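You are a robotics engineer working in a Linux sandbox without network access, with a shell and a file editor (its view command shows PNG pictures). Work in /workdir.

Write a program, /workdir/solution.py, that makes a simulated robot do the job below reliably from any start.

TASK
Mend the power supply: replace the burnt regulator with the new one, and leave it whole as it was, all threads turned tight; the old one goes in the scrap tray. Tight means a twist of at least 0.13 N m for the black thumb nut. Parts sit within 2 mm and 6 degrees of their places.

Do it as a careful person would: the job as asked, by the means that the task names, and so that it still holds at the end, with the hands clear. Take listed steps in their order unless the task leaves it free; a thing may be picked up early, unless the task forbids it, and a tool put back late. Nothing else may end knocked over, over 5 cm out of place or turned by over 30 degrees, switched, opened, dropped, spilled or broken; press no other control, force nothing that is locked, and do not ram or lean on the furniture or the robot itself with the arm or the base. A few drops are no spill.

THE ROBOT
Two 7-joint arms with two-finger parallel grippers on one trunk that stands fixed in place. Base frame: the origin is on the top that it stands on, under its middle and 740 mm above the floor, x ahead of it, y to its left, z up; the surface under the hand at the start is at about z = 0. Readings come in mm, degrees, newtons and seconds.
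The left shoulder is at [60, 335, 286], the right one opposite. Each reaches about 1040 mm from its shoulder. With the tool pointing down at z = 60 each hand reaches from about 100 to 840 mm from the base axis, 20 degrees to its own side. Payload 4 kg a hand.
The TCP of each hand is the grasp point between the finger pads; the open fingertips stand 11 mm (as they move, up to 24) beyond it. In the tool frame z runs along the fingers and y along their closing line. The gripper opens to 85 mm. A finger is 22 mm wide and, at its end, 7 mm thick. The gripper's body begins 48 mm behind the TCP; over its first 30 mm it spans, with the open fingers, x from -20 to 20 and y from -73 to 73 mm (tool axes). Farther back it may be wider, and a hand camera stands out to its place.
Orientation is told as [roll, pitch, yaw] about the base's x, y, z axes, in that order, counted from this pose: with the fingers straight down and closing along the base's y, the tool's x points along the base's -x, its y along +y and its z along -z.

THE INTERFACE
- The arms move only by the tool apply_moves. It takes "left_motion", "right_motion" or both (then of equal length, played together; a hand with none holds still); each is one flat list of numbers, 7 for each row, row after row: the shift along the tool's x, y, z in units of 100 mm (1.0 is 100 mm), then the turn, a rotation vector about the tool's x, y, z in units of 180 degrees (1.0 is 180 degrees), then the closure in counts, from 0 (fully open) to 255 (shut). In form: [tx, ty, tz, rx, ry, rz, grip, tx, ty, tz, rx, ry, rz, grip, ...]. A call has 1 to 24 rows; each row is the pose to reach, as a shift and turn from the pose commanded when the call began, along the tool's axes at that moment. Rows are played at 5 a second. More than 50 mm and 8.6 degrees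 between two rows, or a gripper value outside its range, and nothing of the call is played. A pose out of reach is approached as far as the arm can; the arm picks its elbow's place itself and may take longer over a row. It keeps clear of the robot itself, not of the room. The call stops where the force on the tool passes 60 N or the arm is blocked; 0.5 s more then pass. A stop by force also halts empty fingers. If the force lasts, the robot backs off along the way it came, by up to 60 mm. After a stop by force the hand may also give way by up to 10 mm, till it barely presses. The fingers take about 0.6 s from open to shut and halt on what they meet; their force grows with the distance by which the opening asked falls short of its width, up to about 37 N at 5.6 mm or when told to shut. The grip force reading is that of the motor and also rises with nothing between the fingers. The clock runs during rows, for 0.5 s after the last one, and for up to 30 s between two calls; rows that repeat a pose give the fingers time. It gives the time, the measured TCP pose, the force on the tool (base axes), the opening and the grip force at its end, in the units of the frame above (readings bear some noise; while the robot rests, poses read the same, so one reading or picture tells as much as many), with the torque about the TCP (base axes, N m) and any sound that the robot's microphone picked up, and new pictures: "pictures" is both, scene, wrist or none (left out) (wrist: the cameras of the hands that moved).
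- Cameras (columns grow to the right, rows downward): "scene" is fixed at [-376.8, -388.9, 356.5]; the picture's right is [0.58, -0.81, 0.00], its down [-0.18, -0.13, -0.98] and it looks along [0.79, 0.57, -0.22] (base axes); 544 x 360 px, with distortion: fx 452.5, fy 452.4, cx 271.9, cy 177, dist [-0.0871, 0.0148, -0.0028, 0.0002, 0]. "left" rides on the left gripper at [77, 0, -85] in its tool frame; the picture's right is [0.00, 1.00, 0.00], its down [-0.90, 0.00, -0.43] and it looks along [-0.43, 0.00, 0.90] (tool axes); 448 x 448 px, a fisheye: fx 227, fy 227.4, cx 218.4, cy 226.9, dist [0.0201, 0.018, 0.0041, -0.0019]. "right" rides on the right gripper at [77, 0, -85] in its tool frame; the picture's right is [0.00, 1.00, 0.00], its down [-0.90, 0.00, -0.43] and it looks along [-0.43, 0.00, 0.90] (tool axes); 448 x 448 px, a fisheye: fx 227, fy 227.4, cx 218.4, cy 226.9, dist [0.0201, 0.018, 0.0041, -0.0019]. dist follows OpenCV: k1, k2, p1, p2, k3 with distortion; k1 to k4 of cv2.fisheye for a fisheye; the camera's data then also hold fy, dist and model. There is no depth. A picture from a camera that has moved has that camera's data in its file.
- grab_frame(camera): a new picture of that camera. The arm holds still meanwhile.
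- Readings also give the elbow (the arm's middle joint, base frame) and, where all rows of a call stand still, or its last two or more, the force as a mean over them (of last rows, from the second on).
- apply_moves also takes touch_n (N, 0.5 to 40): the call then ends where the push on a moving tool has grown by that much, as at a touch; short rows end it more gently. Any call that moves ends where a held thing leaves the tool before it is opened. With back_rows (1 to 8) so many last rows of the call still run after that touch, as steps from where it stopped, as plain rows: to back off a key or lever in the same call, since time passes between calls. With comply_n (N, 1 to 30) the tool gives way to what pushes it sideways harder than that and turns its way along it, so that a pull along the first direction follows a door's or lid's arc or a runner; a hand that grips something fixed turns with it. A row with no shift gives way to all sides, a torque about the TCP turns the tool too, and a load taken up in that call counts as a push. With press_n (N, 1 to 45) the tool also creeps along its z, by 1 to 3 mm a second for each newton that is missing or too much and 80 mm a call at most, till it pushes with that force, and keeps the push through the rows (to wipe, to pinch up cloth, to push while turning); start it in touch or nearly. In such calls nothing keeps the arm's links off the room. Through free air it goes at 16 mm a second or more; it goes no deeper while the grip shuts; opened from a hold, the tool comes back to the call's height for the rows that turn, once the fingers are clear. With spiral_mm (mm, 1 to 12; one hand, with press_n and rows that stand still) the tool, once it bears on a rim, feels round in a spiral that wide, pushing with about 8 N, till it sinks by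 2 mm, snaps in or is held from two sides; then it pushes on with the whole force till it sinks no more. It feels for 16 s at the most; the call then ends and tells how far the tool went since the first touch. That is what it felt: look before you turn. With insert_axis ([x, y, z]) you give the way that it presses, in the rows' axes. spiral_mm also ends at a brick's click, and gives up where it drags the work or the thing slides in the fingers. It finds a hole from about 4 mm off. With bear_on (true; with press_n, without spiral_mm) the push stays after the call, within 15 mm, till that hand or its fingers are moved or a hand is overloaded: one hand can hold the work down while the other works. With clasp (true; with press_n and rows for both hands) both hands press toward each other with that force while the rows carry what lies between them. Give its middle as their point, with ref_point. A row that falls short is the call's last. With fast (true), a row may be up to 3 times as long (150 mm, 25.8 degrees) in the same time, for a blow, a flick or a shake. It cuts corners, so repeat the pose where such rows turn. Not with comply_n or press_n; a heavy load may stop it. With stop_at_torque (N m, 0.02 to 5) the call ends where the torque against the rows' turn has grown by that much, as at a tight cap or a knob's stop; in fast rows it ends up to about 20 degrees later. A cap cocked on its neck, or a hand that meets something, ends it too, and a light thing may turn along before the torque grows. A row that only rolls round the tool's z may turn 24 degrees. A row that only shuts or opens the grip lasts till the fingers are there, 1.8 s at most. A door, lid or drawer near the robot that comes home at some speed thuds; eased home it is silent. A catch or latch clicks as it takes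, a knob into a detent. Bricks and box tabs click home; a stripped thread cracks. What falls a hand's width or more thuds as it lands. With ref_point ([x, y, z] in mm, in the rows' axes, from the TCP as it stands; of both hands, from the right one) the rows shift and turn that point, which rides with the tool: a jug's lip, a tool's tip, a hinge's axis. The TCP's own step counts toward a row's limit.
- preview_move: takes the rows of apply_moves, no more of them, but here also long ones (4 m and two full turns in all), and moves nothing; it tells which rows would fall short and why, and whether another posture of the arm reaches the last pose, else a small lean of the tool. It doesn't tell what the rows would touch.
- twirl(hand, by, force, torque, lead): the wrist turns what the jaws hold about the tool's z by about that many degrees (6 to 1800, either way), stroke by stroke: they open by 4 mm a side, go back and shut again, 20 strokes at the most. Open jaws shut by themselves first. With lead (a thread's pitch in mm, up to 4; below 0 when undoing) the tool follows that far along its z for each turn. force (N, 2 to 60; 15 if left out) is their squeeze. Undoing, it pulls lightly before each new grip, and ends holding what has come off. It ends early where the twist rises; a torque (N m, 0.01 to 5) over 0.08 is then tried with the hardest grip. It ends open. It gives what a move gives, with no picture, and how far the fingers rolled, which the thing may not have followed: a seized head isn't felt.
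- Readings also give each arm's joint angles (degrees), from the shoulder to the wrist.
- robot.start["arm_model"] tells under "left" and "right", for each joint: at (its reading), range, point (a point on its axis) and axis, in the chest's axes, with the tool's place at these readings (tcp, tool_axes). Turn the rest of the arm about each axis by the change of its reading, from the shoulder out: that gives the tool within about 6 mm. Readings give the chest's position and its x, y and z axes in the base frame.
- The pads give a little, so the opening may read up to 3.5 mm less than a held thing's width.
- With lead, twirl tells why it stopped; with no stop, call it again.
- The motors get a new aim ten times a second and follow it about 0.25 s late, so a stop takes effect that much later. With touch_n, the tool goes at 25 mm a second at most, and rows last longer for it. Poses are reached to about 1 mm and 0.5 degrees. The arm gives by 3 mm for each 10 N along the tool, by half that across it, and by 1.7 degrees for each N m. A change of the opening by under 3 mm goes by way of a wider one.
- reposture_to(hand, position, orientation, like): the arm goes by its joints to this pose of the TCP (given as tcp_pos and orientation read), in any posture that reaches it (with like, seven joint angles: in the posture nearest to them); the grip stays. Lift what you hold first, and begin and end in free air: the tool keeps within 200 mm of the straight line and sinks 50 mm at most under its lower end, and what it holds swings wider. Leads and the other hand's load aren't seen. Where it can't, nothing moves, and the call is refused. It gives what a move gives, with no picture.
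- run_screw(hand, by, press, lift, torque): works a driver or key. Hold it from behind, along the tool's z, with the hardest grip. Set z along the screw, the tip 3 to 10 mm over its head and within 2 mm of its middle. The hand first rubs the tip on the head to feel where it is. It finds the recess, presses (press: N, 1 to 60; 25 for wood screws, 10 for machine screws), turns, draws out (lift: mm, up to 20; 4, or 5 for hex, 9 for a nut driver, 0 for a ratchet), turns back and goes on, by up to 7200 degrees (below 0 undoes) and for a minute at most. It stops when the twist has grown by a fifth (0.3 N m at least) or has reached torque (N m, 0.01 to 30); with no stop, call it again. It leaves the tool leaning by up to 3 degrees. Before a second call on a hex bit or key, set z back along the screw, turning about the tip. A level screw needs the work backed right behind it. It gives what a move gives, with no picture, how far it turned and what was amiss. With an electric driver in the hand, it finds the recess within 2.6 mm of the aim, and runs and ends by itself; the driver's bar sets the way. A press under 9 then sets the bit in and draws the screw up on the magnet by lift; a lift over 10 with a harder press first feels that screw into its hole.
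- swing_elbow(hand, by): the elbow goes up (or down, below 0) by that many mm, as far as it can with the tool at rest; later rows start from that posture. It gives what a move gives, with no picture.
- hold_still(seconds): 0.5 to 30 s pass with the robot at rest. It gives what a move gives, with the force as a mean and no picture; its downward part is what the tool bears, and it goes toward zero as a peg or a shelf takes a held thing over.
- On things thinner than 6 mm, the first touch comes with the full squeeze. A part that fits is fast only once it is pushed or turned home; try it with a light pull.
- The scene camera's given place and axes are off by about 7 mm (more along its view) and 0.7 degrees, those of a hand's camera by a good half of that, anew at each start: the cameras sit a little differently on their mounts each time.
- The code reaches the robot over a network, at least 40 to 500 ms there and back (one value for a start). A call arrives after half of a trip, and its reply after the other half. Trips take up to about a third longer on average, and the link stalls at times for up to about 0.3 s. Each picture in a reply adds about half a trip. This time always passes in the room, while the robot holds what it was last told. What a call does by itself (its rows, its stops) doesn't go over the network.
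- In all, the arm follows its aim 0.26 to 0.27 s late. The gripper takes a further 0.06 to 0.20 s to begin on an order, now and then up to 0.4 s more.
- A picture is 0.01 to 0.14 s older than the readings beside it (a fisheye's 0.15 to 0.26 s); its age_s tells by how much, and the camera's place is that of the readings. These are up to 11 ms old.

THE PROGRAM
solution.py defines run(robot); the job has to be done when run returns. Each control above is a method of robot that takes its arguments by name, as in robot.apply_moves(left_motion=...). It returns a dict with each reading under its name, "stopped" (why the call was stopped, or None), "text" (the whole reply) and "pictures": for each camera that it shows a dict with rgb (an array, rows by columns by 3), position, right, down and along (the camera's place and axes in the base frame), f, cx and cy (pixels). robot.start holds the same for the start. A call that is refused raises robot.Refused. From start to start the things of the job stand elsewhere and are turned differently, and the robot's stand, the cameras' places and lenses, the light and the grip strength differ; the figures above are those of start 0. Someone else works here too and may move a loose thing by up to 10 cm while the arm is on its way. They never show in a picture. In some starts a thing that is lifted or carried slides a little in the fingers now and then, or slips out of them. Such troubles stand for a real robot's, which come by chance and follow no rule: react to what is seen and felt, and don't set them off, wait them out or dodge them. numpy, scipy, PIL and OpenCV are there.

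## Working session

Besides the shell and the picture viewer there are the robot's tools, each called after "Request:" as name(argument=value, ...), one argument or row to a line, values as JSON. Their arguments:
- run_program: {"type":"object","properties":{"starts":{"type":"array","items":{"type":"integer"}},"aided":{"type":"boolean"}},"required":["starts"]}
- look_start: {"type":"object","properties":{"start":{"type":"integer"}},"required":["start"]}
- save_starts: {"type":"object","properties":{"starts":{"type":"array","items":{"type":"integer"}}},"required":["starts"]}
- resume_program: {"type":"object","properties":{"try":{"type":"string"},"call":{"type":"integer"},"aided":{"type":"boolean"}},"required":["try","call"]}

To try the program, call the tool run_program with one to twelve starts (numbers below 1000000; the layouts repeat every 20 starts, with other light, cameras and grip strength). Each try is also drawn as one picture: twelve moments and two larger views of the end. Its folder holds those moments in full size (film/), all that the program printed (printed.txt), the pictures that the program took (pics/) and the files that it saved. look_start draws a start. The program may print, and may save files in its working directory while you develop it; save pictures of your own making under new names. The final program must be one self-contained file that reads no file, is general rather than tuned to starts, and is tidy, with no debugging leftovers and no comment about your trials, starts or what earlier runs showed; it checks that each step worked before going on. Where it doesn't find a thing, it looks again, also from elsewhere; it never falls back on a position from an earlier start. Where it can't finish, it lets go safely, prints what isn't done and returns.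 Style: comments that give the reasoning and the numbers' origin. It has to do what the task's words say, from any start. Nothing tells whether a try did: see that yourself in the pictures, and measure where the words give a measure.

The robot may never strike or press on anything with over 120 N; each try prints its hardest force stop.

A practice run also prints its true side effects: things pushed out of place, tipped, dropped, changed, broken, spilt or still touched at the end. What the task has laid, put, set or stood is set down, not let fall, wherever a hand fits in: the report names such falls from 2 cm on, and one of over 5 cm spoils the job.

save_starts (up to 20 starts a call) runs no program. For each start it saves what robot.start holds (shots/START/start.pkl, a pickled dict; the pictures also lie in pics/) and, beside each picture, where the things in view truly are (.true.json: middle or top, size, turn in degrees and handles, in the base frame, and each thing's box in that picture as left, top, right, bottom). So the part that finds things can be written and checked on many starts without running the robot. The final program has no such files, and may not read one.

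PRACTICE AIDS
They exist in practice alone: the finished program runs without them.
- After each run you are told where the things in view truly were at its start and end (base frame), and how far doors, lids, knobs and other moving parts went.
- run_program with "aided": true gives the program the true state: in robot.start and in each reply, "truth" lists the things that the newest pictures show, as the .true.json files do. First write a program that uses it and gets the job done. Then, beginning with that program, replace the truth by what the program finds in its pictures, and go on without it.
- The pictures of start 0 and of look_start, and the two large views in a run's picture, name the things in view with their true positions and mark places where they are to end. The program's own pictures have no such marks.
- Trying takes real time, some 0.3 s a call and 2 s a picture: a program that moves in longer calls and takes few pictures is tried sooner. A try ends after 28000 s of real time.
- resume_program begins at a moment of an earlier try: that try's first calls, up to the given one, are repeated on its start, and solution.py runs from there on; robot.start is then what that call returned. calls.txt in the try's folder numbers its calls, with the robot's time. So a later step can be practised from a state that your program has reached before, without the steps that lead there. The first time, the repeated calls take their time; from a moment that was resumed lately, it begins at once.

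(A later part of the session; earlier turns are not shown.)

```bash
cd /workdir/dev; ls; wc -l p*.py z_debug.py; cat p0_head.py; cat p3_arm.py
```

```text
build.sh
ds.py
e1.py
e10.py
e11.py
e12.py
e13.py
e14.py
e15.py
e16.py
e17.py
e18.py
e19.py
e2.py
e20.py
e21.py
e22.py
e23.py
e24.py
e3.py
e4.py
e5.py
e6.py
e7.py
e8.py
e9.py
ed.py
elb.py
fall.py
g1.py
g2.py
g3.py
g4.py
geo.py
hunts.py
lg.sh
lib0.py
lk.py
mont.py
p0_head.py
p1_vision.py
p2_things.py
p3_arm.py
p4_job.py
reg.py
rum.py
rum2.py
rum3.py
rum4.py
t1.py
t10.py
t11.py
t12.py
t13.py
t14.py
t15.py
t16.py
t2.py
t3.py
t4.py
t5.py
t6.py
t7.py
t8.py
t9.py
tools.py
x_boom.py
x_drop.py
x_drop2.py
x_nut.py
x_post.py
x_tight.py
z_debug.py
   20 p0_head.py
  367 p1_vision.py
  498 p2_things.py
  255 p3_arm.py
  611 p4_job.py
  130 z_debug.py
 1881 total
"""Mend the power supply: swap its burnt regulator for the new one and close it again.

The leaflet builds the supply in the order regulator, heat sink, fan, cover, two thumb nuts. The
parts come off in the reverse order, wait on free spots of the bench, and go back the way round
they were. All seeing is done with the hand cameras: a thing is first picked out by its tint, then
a model of its edges is fitted to the picture. A held part is measured in the same picture as the
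case, so neither a camera error nor a slide in the fingers spoils the aim. Every step is checked,
and is repeated from a fresh look if something has moved, slipped or is in the way.

Units are mm, degrees, N and N m.
"""

from collections import namedtuple
from contextlib import suppress
from itertools import product

import cv2
import numpy as np
from scipy import ndimage
from scipy.spatial.transform import Rotation


# --------------------------------------------------------------------------
# An arm
# --------------------------------------------------------------------------

CARRY = 135  # the lowest point of the hand or its load travels at this height: 15 mm over the case's handle
MIDDLE = np.array([280.0, 0.0])  # of the bench, where both arms have room
WRIST = (0, 0, -310)  # where the wrist bends, in the tool frame
ROW_UNITS = np.array([100, 100, 100, 180, 180, 180])


class Upset(Exception):
    """A step went otherwise than planned; it is worth looking again and repeating it."""


class Failed(Exception):
    """The job cannot be finished."""


class Arm:
    """Moves are given in the base frame. Rows count from the commanded pose, which is not read
    back, so aim keeps an estimate of it. A held part is in part, its pose in the tool frame in held."""

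    def __init__(self, robot, side):
        self.robot, self.side = robot, side
        self.sign = 1 if side == "left" else -1
        self.shoulder = np.array([60.0, 335.0 * self.sign])
        self.mount, self.mat, self.calibrated = np.zeros(6), None, False
        self.part = self.held = self.grip = None
        self._read(robot.start)
        self.aim, self.opening, self.knocks = self.tool, 85, 0

    def _read(self, reply):
        self.reply = reply
        self.tool = tool_pose(self.reading("tcp_pos"), 0)
        self.tool[:3, :3] = Rotation.from_euler("xyz", self.reading("orientation"), degrees=True).as_matrix() @ TOOL_DOWN
        self.gap = self.reading("finger_gap")

    def reading(self, name):
        return self.reply[f"{self.side}_{name}"]

    # ---- where the arm can go ----

    def bearing(self, xy):
        out = np.asarray(xy)[..., :2] - self.shoulder
        return np.degrees(np.arctan2(out[..., 1], out[..., 0]))

    def strain(self, xy):
        """How far a place for the wrist lies outside the ring round the shoulder in which the arm
        works with ease. With the hand on the bench, it reaches from about 240 to 720 mm."""
        return np.maximum(np.abs(np.linalg.norm(np.asarray(xy)[..., :2] - self.shoulder, axis=-1) - 470) - 170, 0)

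    def facing(self, xyz, turn):
        """The tool pointing down with the wrist at a turn: 0 has the camera away from the shoulder."""
        return tool_pose(xyz, self.bearing(xyz) + 180 + turn)

    def watching(self, T):
        """The pose from which the camera sees, past the hand's load, what lies under T."""
        return T @ pose((-self.part.stand_off if self.part else 0, 0, 0))

    def turn_at(self, T, near=0.0):
        return near + wrap(yaw_of(T) - self.bearing(T[:2, 3]) - 180 - near)

    def _way(self, stops, step, turn_step):
        """Poses from the aim through the stops. The wrist never turns through the end of its range,
        and straight lines are bent away from the shoulder where they would come too near it."""
        poses, start = [], self.aim
        turn = self.turn_at(start, near=-self.sign * self.reading("joint angles")[6])
        for goal in stops:
            a, b = start[:3, 3], goal[:3, 3]
            nearest = min(np.linalg.norm(p[:2] - self.shoulder) for p in (a, b))

            def points(count):
                line = np.linspace(a, b, count + 1)
                out = line[:, :2] - self.shoulder
                line[:, :2] = self.shoulder + out * np.maximum(nearest / np.linalg.norm(out, axis=1, keepdims=True), 1)
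                return line

            end_turn = self.turn_at(goal, near=0.1 * turn)  # a little slack, so that noise cannot cost a full turn
            sweep = end_turn - turn + self.bearing(b) - self.bearing(a)
            lean_a, lean_b = (untwist(inv(tool_pose(T[:3, 3], yaw_of(T))) @ T) for T in (start, goal))
            length = 20 * np.linalg.norm(np.diff(points(20), axis=0), axis=1).max()
            count = int(max(length / step, (abs(sweep) + np.linalg.norm(lean_b - lean_a)) / turn_step)) + 1
            for share, point in zip(np.linspace(0, 1, count + 1)[1:], points(count)[1:]):
                poses.append(tool_pose(point, yaw_of(start) + share * sweep) @ twist(lean_a + share * (lean_b - lean_a)))
            start, turn = goal, end_turn
        return poses

    def above(self, T, z=0.0):
        """T raised to the travelling height, and to z at least."""
        hang = T[2, 3] - apply(T @ self.held, self.part.body())[:, 2].min() if self.part else 24
        return raised(T, max(0, max(z, CARRY + hang) - T[2, 3]))

    def _stops(self, goals, detour):
        """Up, across and down to each goal. A detour turns the wrist over the middle of the bench,
        where the camera swings clear of the robot's own columns."""
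        stops = [self.aim]
        for goal in goals:
            start, end = self.above(stops[-1], goal[2, 3]), self.above(goal, stops[-1][2, 3])
            middle = [self.facing((*MIDDLE, end[2, 3]), self.turn_at(T)) for T in (start, end)]
            stops += [start, *middle * detour, end, goal]
        return stops[1:]

    def _is_open(self, stops):
        try:
            reply = self.robot.preview_move(**self._rows(self._way(stops, 300, 120), unwind=True))
        except self.robot.Refused:  # too long a way to be previewed
            return False
        return "every row is in reach" in reply["text"]

    def reaches(self, *goals):
        """Whether the hand can travel to these poses in turn. A move would just fall short, unannounced."""
        return any(self._is_open(self._stops(goals, detour)) for detour in (False, True))

    # ---- moves ----

    def _rows(self, poses, unwind=False):
        """A preview's long rows take their turns literally, so there they have to count on past 180 degrees."""
        rows, last = [], np.zeros(3)
        for T in poses:
            move = untwist(inv(self.aim) @ T)
            if unwind and move[3:] @ last < 0 and np.linalg.norm(move[3:] - last) > 180:
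                move[3:] *= 1 - 360 / np.linalg.norm(move[3:])
            last = move[3:]
            rows += [*map(float, move / ROW_UNITS), round((85 - self.opening) * 3)]
        return {f"{self.side}_motion": rows}

    def _play(self, poses, **options):
        """Play the rows, and tell whether they all ran. A load that is lost on the way is an upset."""
        for first in range(0, len(poses), 24):
            self._read(self.robot.apply_moves(**self._rows(poses[first:first + 24]), **options))
            stopped = self.reply["stopped"]
            self.aim = self.tool if stopped or "press_n" in options else poses[first:first + 24][-1]
            self.knocks += "was blocked" in (stopped or "")
            if "passed its limit" in (stopped or "") or self.knocks > 2:
                self.knocks = 0
                raise Failed("the arm has struck something")
            if self.part and (self.gap < self.grip.width - 5 or "left the tool" in (stopped or "")):
                part, self.part = self.part, None
                part.pose, part.lost = self.tool @ self.held, True
                raise Upset(f"the {part.name} slipped out")
            if stopped:
                return False
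        return True

    def _arrive(self, goal):
        """The joints stick and slip, which scatters each arrival by 0.8 mm. So the reading corrects
        the estimate of the commanded pose by half only."""
        for _ in range(3):
            miss = untwist(inv(goal) @ self.tool)
            if np.linalg.norm(miss[:3]) < 8 and np.linalg.norm(miss[3:]) < 3:
                self.aim = goal @ twist(miss / 2)
                return
            self._play([self.aim])
        self.aim = self.tool
        raise Upset("the hand fell short of its goal")

    def go(self, goal, step=40):
        if not self._play(self._way([goal], step, 8) + [goal]):
            raise Upset("the hand was stopped")
        self._arrive(goal)

    def align(self, goal, tolerance=0.6):
        """Nudge the hand until it stands on the goal, or as near as four arrivals bring it."""
        for _ in range(4):
            miss = untwist(inv(goal) @ self.tool)
            if np.hypot(*miss[:2]) < tolerance and abs(miss[2]) < 1.2 and np.abs(miss[3:]).max() < 0.7:
                return
            self.go(goal, step=5 if np.linalg.norm(miss[:3]) < 15 else 30)

    def rise(self, z=0.0):
        goal = self.above(self.aim, z)
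        if goal[2, 3] > self.aim[2, 3] + 3:
            self.go(goal, step=12 if self.part else 25)

    def straighten(self):
        """A leaning hand can drive the elbow far out to the side, where the upper arm might meet furniture
        and the shoulder run out of its range. If so, the empty arm goes back to its natural posture."""
        shoulder = -self.sign * self.bearing(apply(self.tool, WRIST))
        if self.part or abs(wrap(self.reading("joint angles")[0] - shoulder)) < 60:  # it is within 45 in plain work
            return
        self.rise(300)  # the hand may sink by 50 mm on the way
        position = self.aim[:3, 3]
        natural = [-self.sign * self.bearing(position), 20, 0, 85, 0, 75, -self.sign * self.turn_at(self.aim)]
        with suppress(self.robot.Refused):
            self._read(self.robot.reposture_to(hand=self.side, position=position.tolist(),
                                               orientation=[0, 0, yaw_of(self.aim)], like=list(map(float, natural))))
            self.aim = self.tool

    def travel(self, goal):
        """Go to the goal's place, but not below the travelling height."""
        self.rise()
        self.straighten()
        goal = self.above(goal)
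        ways = [self._stops([goal], detour) for detour in (False, True)]
        stops = next(filter(self._is_open, ways), None)
        if stops is None:
            raise Upset("the hand's way is barred")
        if not self._play(self._way(stops, 30 if self.part else 40, 8) + [goal]):
            raise Upset("the hand was stopped")
        self._arrive(goal)

    def feel(self, goal, step=2, force=4):
        """Move until something is touched, and tell whether it was. The stop comes 0.25 s late, so
        rows of 2 mm keep the push under 12 N; longer rows (25 mm/s) are for ways that should be free."""
        touched = not self._play(self._way([goal], step, 4), touch_n=force)
        if not touched:
            self._arrive(goal)
        return touched

    def descend(self, goal):
        if self.feel(goal, step=15, force=6):
            raise Upset("something is in the way")

    def press(self, feel_round):
        """Press on, and if need be feel round for the hole; 4 mm is well over the error of the aim."""
        self._play([self.aim] * 5, press_n=10, **({"spiral_mm": 4} if feel_round else {}))

    def roll(self, angle, rise=0.0, step=23.5, **options):
        """Turn about the tool's own axis, counter-clockwise from above; tell whether it ran to its end."""
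        shares = np.linspace(0, 1, int(abs(angle) / step) + 2)[1:]
        return self._play([self.aim @ pose((0, 0, -rise * share), -angle * share) for share in shares], **options)

    def pull(self, rise):
        """Rise by so much, and tell how hard the hand is then held back."""
        self._play([raised(self.aim, rise)] * 3)
        return -self.reply.get(f"{self.side}_mean force", self.reading("ft_force"))[2]

    def open(self):
        """The freed hand springs to its commanded pose, which pressing may have shifted."""
        self.opening = min(self.grip.width + PLAY, 85)
        self._play([self.aim])
        self.aim = self.tool

    def close(self, gently=False):
        """Fingers that shut at full speed tip a light part that stands loose, so they pause just before it."""
        for self.opening in (self.grip.width + 3, 0) if gently else (0,):
            self._play([self.aim])
        if abs(self.gap - self.grip.width) > 3.5:  # the pads give by up to that much
            self.open()
            raise Upset("the fingers missed")

    def picture(self):
        """A picture is up to 0.26 s older than the place given with it, so the arm must be at rest."""
        for _ in range(4):
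            before = self.tool
            self._play([self.aim])
            if np.abs(untwist(inv(before) @ self.tool) * [1, 1, 1, 3, 3, 3]).max() < 0.8:
                break
        return self.robot.grab_frame(camera=self.side)["pictures"][self.side]

    def park(self):
        """Beside the robot, clear of the other arm's work and above all that stands on the bench."""
        self.travel(self.facing((300, 560 * self.sign, 340), 0))
```

```bash
cd /workdir/dev; sed -n 1,330p p4_job.py
```

```text
# --------------------------------------------------------------------------
# The job
# --------------------------------------------------------------------------

PITCH = 0.8  # of the studs' thread: a nut rises 5 mm in its six and a bit turns
THREAD = 5.0
COLUMNS = [(0, 0), (60, 335), (60, -335)]  # where the robot's mast and arms stand
TIGHT = 0.22  # N m, with a good margin over the 0.13 that is asked and the sensor's noise of 0.02


class Job:
    def __init__(self, robot):
        self.robot = robot
        self.arms = [Arm(robot, "right"), Arm(robot, "left")]
        self.arm = None
        self.nuts = [Nut("first nut", 52), Nut("second nut", -52)]
        self.stack = [Sink(), Fan(), Cover()]
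        self.burnt, self.new, self.tray = Regulator(burnt=True), Regulator(burnt=False), Tray()
        self.parts = [self.burnt, self.new, *self.stack, *self.nuts]
        for part in self.parts:
            part.seated = part is not self.new
        self.case = Case(self.parts)
        self.bench = Bench()
        self.blocked = []  # tool poses that could not be reached for something in the way

    def steps(self):
        yield "look over the bench", self.survey, ()
        for part in self.nuts + self.stack[::-1]:
            yield f"take off the {part.name}", self.take_off, (part,)
        yield "put the burnt regulator in the scrap tray", self.scrap, ()
        for part in [self.new] + self.stack:
            yield f"fit the {part.name}", self.install, (part,)
        for nut in self.nuts:
            yield f"screw the {nut.name} tight", self.fasten, (nut,)

    def attempt(self, step, arguments):
        """Every step starts from what is known at the time, so after an upset it is simply called again."""
        for _ in range(15):
            try:
                self.recover()
                return step(*arguments)
            except Upset as upset:
                print(f"Trying again: {upset}.")
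        raise Failed("the step went wrong fifteen times")

    # ---- seeing ----

    def things(self):
        """What stands on the bench, as far as is known. Seated and held parts have no pose of their own."""
        return [thing for thing in (self.case, self.tray, *self.parts) if thing.pose is not None and not thing.lost]

    def view(self, arm, picture):
        hiders = {thing: (thing.shape, thing.pose) for thing in self.things()}
        hiders[arm] = (hand_shape(arm.gap), arm.tool)
        if arm.part:
            hiders[arm.part] = (arm.part.shape, arm.tool @ arm.held)
        view = View(picture, arm.mount, hiders, arm.mat)
        arm.mat = view.mat
        # Lower down, the hand's own shadow darkens the mat too much; a fallen part is no lasting obstacle.
        if arm.tool[2, 3] > CARRY and not any(part.lost for part in self.parts):
            self.bench.update(view)
        return view

    def look(self):
        return self.view(self.arm, self.arm.picture())

    def track(self, view, thing):
        """Refit a thing near its last pose, and tell whether it is there."""
        if thing.pose is None:
            return False
        found = best_fit(view, thing, thing.pose, FLAT if view.mount.any() else ROUGH)
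        unmoved = apart(found.pose, thing.pose) < 2  # a fit that confirms the last one needs less proof
        T = thing.recognise(view, found.pose) if found.score > thing.sure - 0.15 * unmoved else None
        if T is not None:
            thing.pose = upright(T, thing.pose[2, 3])
        return T is not None

    def spot(self, view, thing):
        """Find an upright thing in the picture, where it was or else anywhere; tell whether it was found."""
        if self.track(view, thing):
            return True
        spread = FLAT if view.mount.any() else ROUGH
        taken = heights(other for other in self.things() if other is not thing)
        for guess in search(view, thing):
            starts = [fit([view], thing, guess @ pose(yaw=yaw), spread, reaches=(8, 4)).pose for yaw in (0, 90)]
            found = max((best_fit(view, thing, start, spread) for start in starts), key=lambda found: found.score)
            T = thing.recognise(view, found.pose) if found.score > thing.sure else None
            if T is not None and on_mat(view, thing, T) and not taken[cell_of(T[:3, 3])]:
                thing.pose = upright(T)
                return True
        return False

    def sits(self, views, part, least=Thing.sure):
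        """Whether a part is in its seat, within the millimetre of play that it has there; if so, note it.
        The case is fitted with the part in it, because a part can hide most of the case."""
        part.seated = True
        self.case.rebuild()
        case = fit(views, self.case, self.case.pose, reaches=(4, 2.5)).pose
        found = fit(views, part, case @ pose(part.seat), (0.5, 0.5, 0, 0, 0, 0.5), reaches=(2.5, 2))
        part.seated = found.score > least and apart(found.pose, case @ pose(part.seat)) < 1.8
        if part.seated:
            self.case.pose, part.pose, part.lost = case, None, False
        self.case.rebuild()
        return part.seated

    def find(self, thing):
        """Look for a thing from above its last place, then over the whole bench, with either arm."""
        for arm in self.free_arms():
            self.use(arm)
            if not arm.part:
                arm.opening = 85
            stands = [tool_pose((x, y * arm.sign, 330), 90 * arm.sign) for x, y in ((290, 80), (240, -150), (400, 300))]
            if thing.pose is not None:
                stands = [arm.watching(arm.facing((*thing.pose[:2, 3], z), turn)) for z, turn in ((220, -70), (270, 70))] + stands
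            for stand in stands:
                if arm.reaches(stand):
                    arm.travel(stand)
                    if self.spot(self.look(), thing):
                        return
        if isinstance(thing, Part) and thing.pose is not None:
            thing.lost = True
            raise Upset(f"the {thing.name} no longer stands upright")
        raise Failed(f"the {thing.name} is nowhere to be seen")

    def circle(self, T, low=185):
        """Views of a place from all round, two low and two high. Near the robot the hand has to give way."""
        arm = self.arm
        for turn, z in ((-120, low), (-40, 270), (40, 270), (120, low)):
            ways = ((0, 1, z), (0, 0.8, z), (0, 0.6, low + 15), (0.3, 1, z))
            stands = (arm.facing((*T[:2, 3] + inward * (MIDDLE - T[:2, 3]), z), share * turn) for inward, share, z in ways)
            stand = next(filter(arm.reaches, stands), None)
            if stand is not None:
                arm.travel(stand)
                yield self.look()

    def locate(self, part):
        """Find how a fallen part lies. Only pictures from all round and close by can be trusted with that."""
        places = [part.pose] + [pose((x, y, 0)) for x, y in ((300, 0), (380, 280), (380, -280), (150, 0))]
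        for _ in range(8):
            place = places.pop(0)
            if self.arm.strain(place[:2, 3]) > 60:
                self.use(min(self.arms, key=lambda arm: arm.strain(place[:2, 3])))
            self.arm.opening = 85
            if not self.arm.calibrated:
                self.calibrate(self.case)
            views = list(self.circle(place, low=150 + max(part.size[2], 35)))  # it may lie high on the case
            found = Hunt(views, part, self.things(), self.bench).result() if len(views) > 1 else None
            score = found.score if found else 0.0
            # It may have fallen into its seat, but the empty socket also looks somewhat like a regulator.
            if len(views) > 1 and not isinstance(part, Nut) and self.sits(views, part, least=max(score - 0.1, 0.75)):
                return
            if score > 0.55:
                if apart(found.pose, place) < 70:
                    return self.note(views, part, found.pose)
                places.insert(0, found.pose)
            if not places:
                break
        raise Failed(f"the {part.name} is nowhere to be seen")

    def note(self, views, part, T):
        """Take note of a fallen part's pose. It stays lost unless it is upright on the mat, or where it is to end."""
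        known = part.recognise(max(views, key=lambda view: len(view.visible_edges(part, T))), T) if tilt_of(T) < 20 else T
        part.pose = T if known is None else known
        if part is self.burnt and self.tray.contains(part):
            part.pose, part.lost = pose((*part.middle()[:2], self.tray.floor)), False
        elif tilt_of(T) < 1 and T[2, 3] < 1:
            part.lost = False

    def sight(self, thing):
        """Check from here that a thing is where the step was planned for, and return the picture."""
        planned, view = thing.pose, self.look()
        if not self.spot(view, thing):
            self.find(thing)
        elif apart(planned, thing.pose) < 20 and abs(wrap(yaw_of(planned) - yaw_of(thing.pose))) < 15:
            return view
        raise Upset(f"the {thing.name} was not where it was last seen")

    def measure(self, view, spread=None):
        """Refit the held part, which may have slid in the fingers or been pushed up between them."""
        arm, part = self.arm, self.arm.part
        found = best_fit(view, part, arm.tool @ arm.held, spread or part.play_in_hand, drops=(0, 4, -4))
        if found.score > 0.5 and arm.grip.plain:
            arm.held = inv(arm.tool) @ found.pose

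    def calibrate(self, thing):
        """Find the camera's true place on the hand: only then do views from all round agree on a thing."""
        arm, views, poses = self.arm, [], []
        for view in self.circle(thing.pose):
            if self.spot(view, thing):
                views.append(view)
                poses.append((thing.pose, arm.tool))
        if len(views) < 3:
            self.find(thing)
            raise Upset(f"the {thing.name} was not seen from all round")
        # A first guess: the camera's sideways error shifts each view's result along the hand's axes.
        system = np.vstack([np.hstack([np.eye(2), -tool[:2, :2]]) for _, tool in poses])
        x, y, *error = np.linalg.lstsq(system, np.concatenate([T[:2, 3] for T, _ in poses]), rcond=None)[0]
        arm.mount[:3] += views[-1].given[:3, :3].T @ arm.tool[:3, :3] @ np.r_[error, 0]
        found = fit(views, thing, pose((x, y, 0), yaw_of(thing.pose)), reaches=(6, 4, 2.5, 2), calibrate=True)
        if min(fit([view], thing, found.pose, (0.3, 0.3, 0, 0, 0, 0.2), (2,)).score for view in views) < thing.sure:
            arm.mount[:] = 0
            raise Upset("the views do not agree")
        thing.pose, arm.calibrated = found.pose, True
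        return views

    # ---- choosing arms, grips and spots ----

    def free_arms(self):
        """The arms that may work next, the working one first."""
        return [self.arm] + [arm for arm in self.arms if arm is not self.arm and not self.arm.part]

    def use(self, arm):
        if arm is not self.arm:
            next(other for other in self.arms if other is not arm).park()
            self.arm = arm
            arm.straighten()

    def handiest(self, routes):
        """Of several (grip, tool poses in turn), the one in reach with the easiest wrist and the most room."""
        room = self.bench.room(self.things())

        def cost(route):
            grip, tools = route
            turns = np.abs([self.arm.turn_at(T) for T in tools])
            cramped = sum(np.maximum(15 - room(apply(T, hand_points(grip))), 0).mean() for T in tools)
            cramped += sum(self.arm.strain(apply(T, WRIST)) for T in tools) / 40
            return (0.1 * turns + np.maximum(turns - 100, 0)).sum() + 40 * cramped + 180 - tilt_of(tools[0])

        return next((route for route in sorted(routes, key=cost)[:6] if self.arm.reaches(*route[1])), None)

    def free_spot(self, goal):
        """A pose on the bench for the held part: near the case, with room for it and the hand. If it
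        is to go on to a goal out of this arm's reach, where the other arm reaches, and turned its way."""
        arm, part = self.arm, self.arm.part
        rest = arm.grip.rest
        hands = [rest @ inv(arm.held)]
        if tilt_of(rest) > 0:  # to be righted, it will be gripped again from either side
            tip = pose((0, 0, tip_reach(arm.grip.width)))
            hands += [pose((hands[0] @ tip)[:3, 3], yaw_of(hands[0])) @ pitched(lean) @ tool_pose((0, 0, 0), 0) @ inv(tip)
                      for lean in LEANS]
        points = np.vstack([apply(rest, part.body())] + [apply(hand, hand_points(arm.grip)) for hand in hands])
        room = self.bench.room(self.things())
        places = cells_at(0)[::4, ::4].reshape(-1, 3)
        spots = []
        for yaw in range(0, 360, 30):
            at = places
            for hand in hands:
                wrist = apply(pose(yaw=yaw) @ hand, WRIST)
                at = at[sum(each.strain(at + wrist) for each in ([arm] if goal is None else self.arms)) == 0]
            clear = room(at[:, None] + apply(pose(yaw=yaw), points)).min(1)
            turn = np.abs(wrap(yaw + yaw_of(hands[0]) - arm.bearing(at) - 180))
            cost = np.linalg.norm(at - self.case.pose[:3, 3], axis=1) + 5 * np.maximum(45 - clear, 0) + 0.3 * turn
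            cost += 2 * sum(np.maximum(200 - np.linalg.norm(at[:, :2] - xy, axis=1), 0) for xy in COLUMNS)
            cost += 0 if goal is None else abs(wrap(yaw_of(goal) - yaw))
            spots += [(cost[i], yaw, *at[i]) for i in np.flatnonzero((clear >= 12) & (turn < 125))]
        for _, yaw, *place in sorted(spots)[::min(len(spots) // 20, 19) + 1][:40]:
            if all(arm.reaches(pose(place, yaw) @ hand) for hand in hands):
                return pose(place, yaw) @ rest
        raise Failed(f"there is no room on the bench for the {part.name}")

    # ---- picking up and setting down ----

    def pose_of(self, part):
        return self.case.seat_of(part) if part.seated else part.pose

    def choose_grip(self, part, goals):
        """Take the arm and the grip that reach both the part and a goal, or failing that the part. Grips
        that leave it nearer to upright come first; those that have met something, or might, come last."""
        T = self.pose_of(part)
        known = heights(thing for thing in self.things() if thing is not part)
        unknown = self.bench.footprints({*self.things(), part} if part.lost else self.things())[1]

        def is_clear(grip, height):
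            tool = T @ grip.pose
            points = apply(tool, hand_points(grip))
            leans = -0.6 < tool[2, 0] < 0.9 and abs(tool[2, 1]) < 0.6 and tool[2, 2] < -0.4
            untried = all(np.abs(untwist(inv(tool) @ met)).max() > 8 for met in self.blocked)
            return part.seated or leans and untried and np.all(points[:, 2] > height[cell_of(points)] + 1)

        def choices(height):
            plain = [grip for grip in part.plain_grips() if is_clear(grip, height)]
            yield [(grip, [T @ grip.pose, goal @ grip.pose]) for grip in plain for goal in goals]
            yield [(grip, [T @ grip.pose]) for grip in plain]
            for group in () if part.seated else ((0,), (1, -1), (2,)):
                sides = [grips for quarters in group for grips in part.other_grips(quarters)]
                firmest = [next((grip for grip in grips if is_clear(grip, height)), None) for grips in sides]
                yield [(grip, [T @ grip.pose]) for grip in firmest if grip]

        for height in (np.where(unknown, np.inf, known), known):
            for routes in filter(None, choices(height)):
                for arm in self.free_arms():
                    if any(max(arm.strain(apply(tool, WRIST)) for tool in tools) < 90 for _, tools in routes):
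                        self.use(arm)
                        route = self.handiest(routes)
                        if route:
                            return route[0]
        if self.blocked:
            self.blocked.clear()
            raise Upset(f"every grip on the {part.name} has been tried")
        raise Failed(f"the {part.name} is out of reach")

    def reach_round(self, part, grip):
        """Bring the open fingers round a part, checking on the way down that it is still there.
        One that lies askew has just been seen from all round, which a single picture cannot better."""
        arm, thing = self.arm, self.case if part.seated else part
        arm.grip, arm.opening = grip, min(grip.width + PLAY, 85)

        def goal():
            return self.pose_of(part) @ grip.pose

        def over():
            """12 mm over the part's top, from where the fingers slide down along its faces."""
            up = UP - goal()[2, 1] * goal()[:3, 1]
            sunk = apply(self.pose_of(part), part.body())[:, 2].max() - apply(goal(), hand_points(grip))[:, 2].min()
            return pose((sunk + 12) * up / up[2]) @ goal()

        arm.travel(over())
        if not part.lost:
            self.sight(thing)
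        self.blocked.append(goal())
        arm.descend(over())
        before = goal()
        if not part.lost and not (self.track(self.look(), thing) and np.abs(untwist(inv(before) @ goal())).max() < 6):
            self.blocked.pop()
            raise Upset(f"the {thing.name} has moved")
        arm.align(over(), tolerance=min(1.5, (arm.opening - grip.width) / 10))
        arm.descend(goal())
        self.blocked.pop()
```

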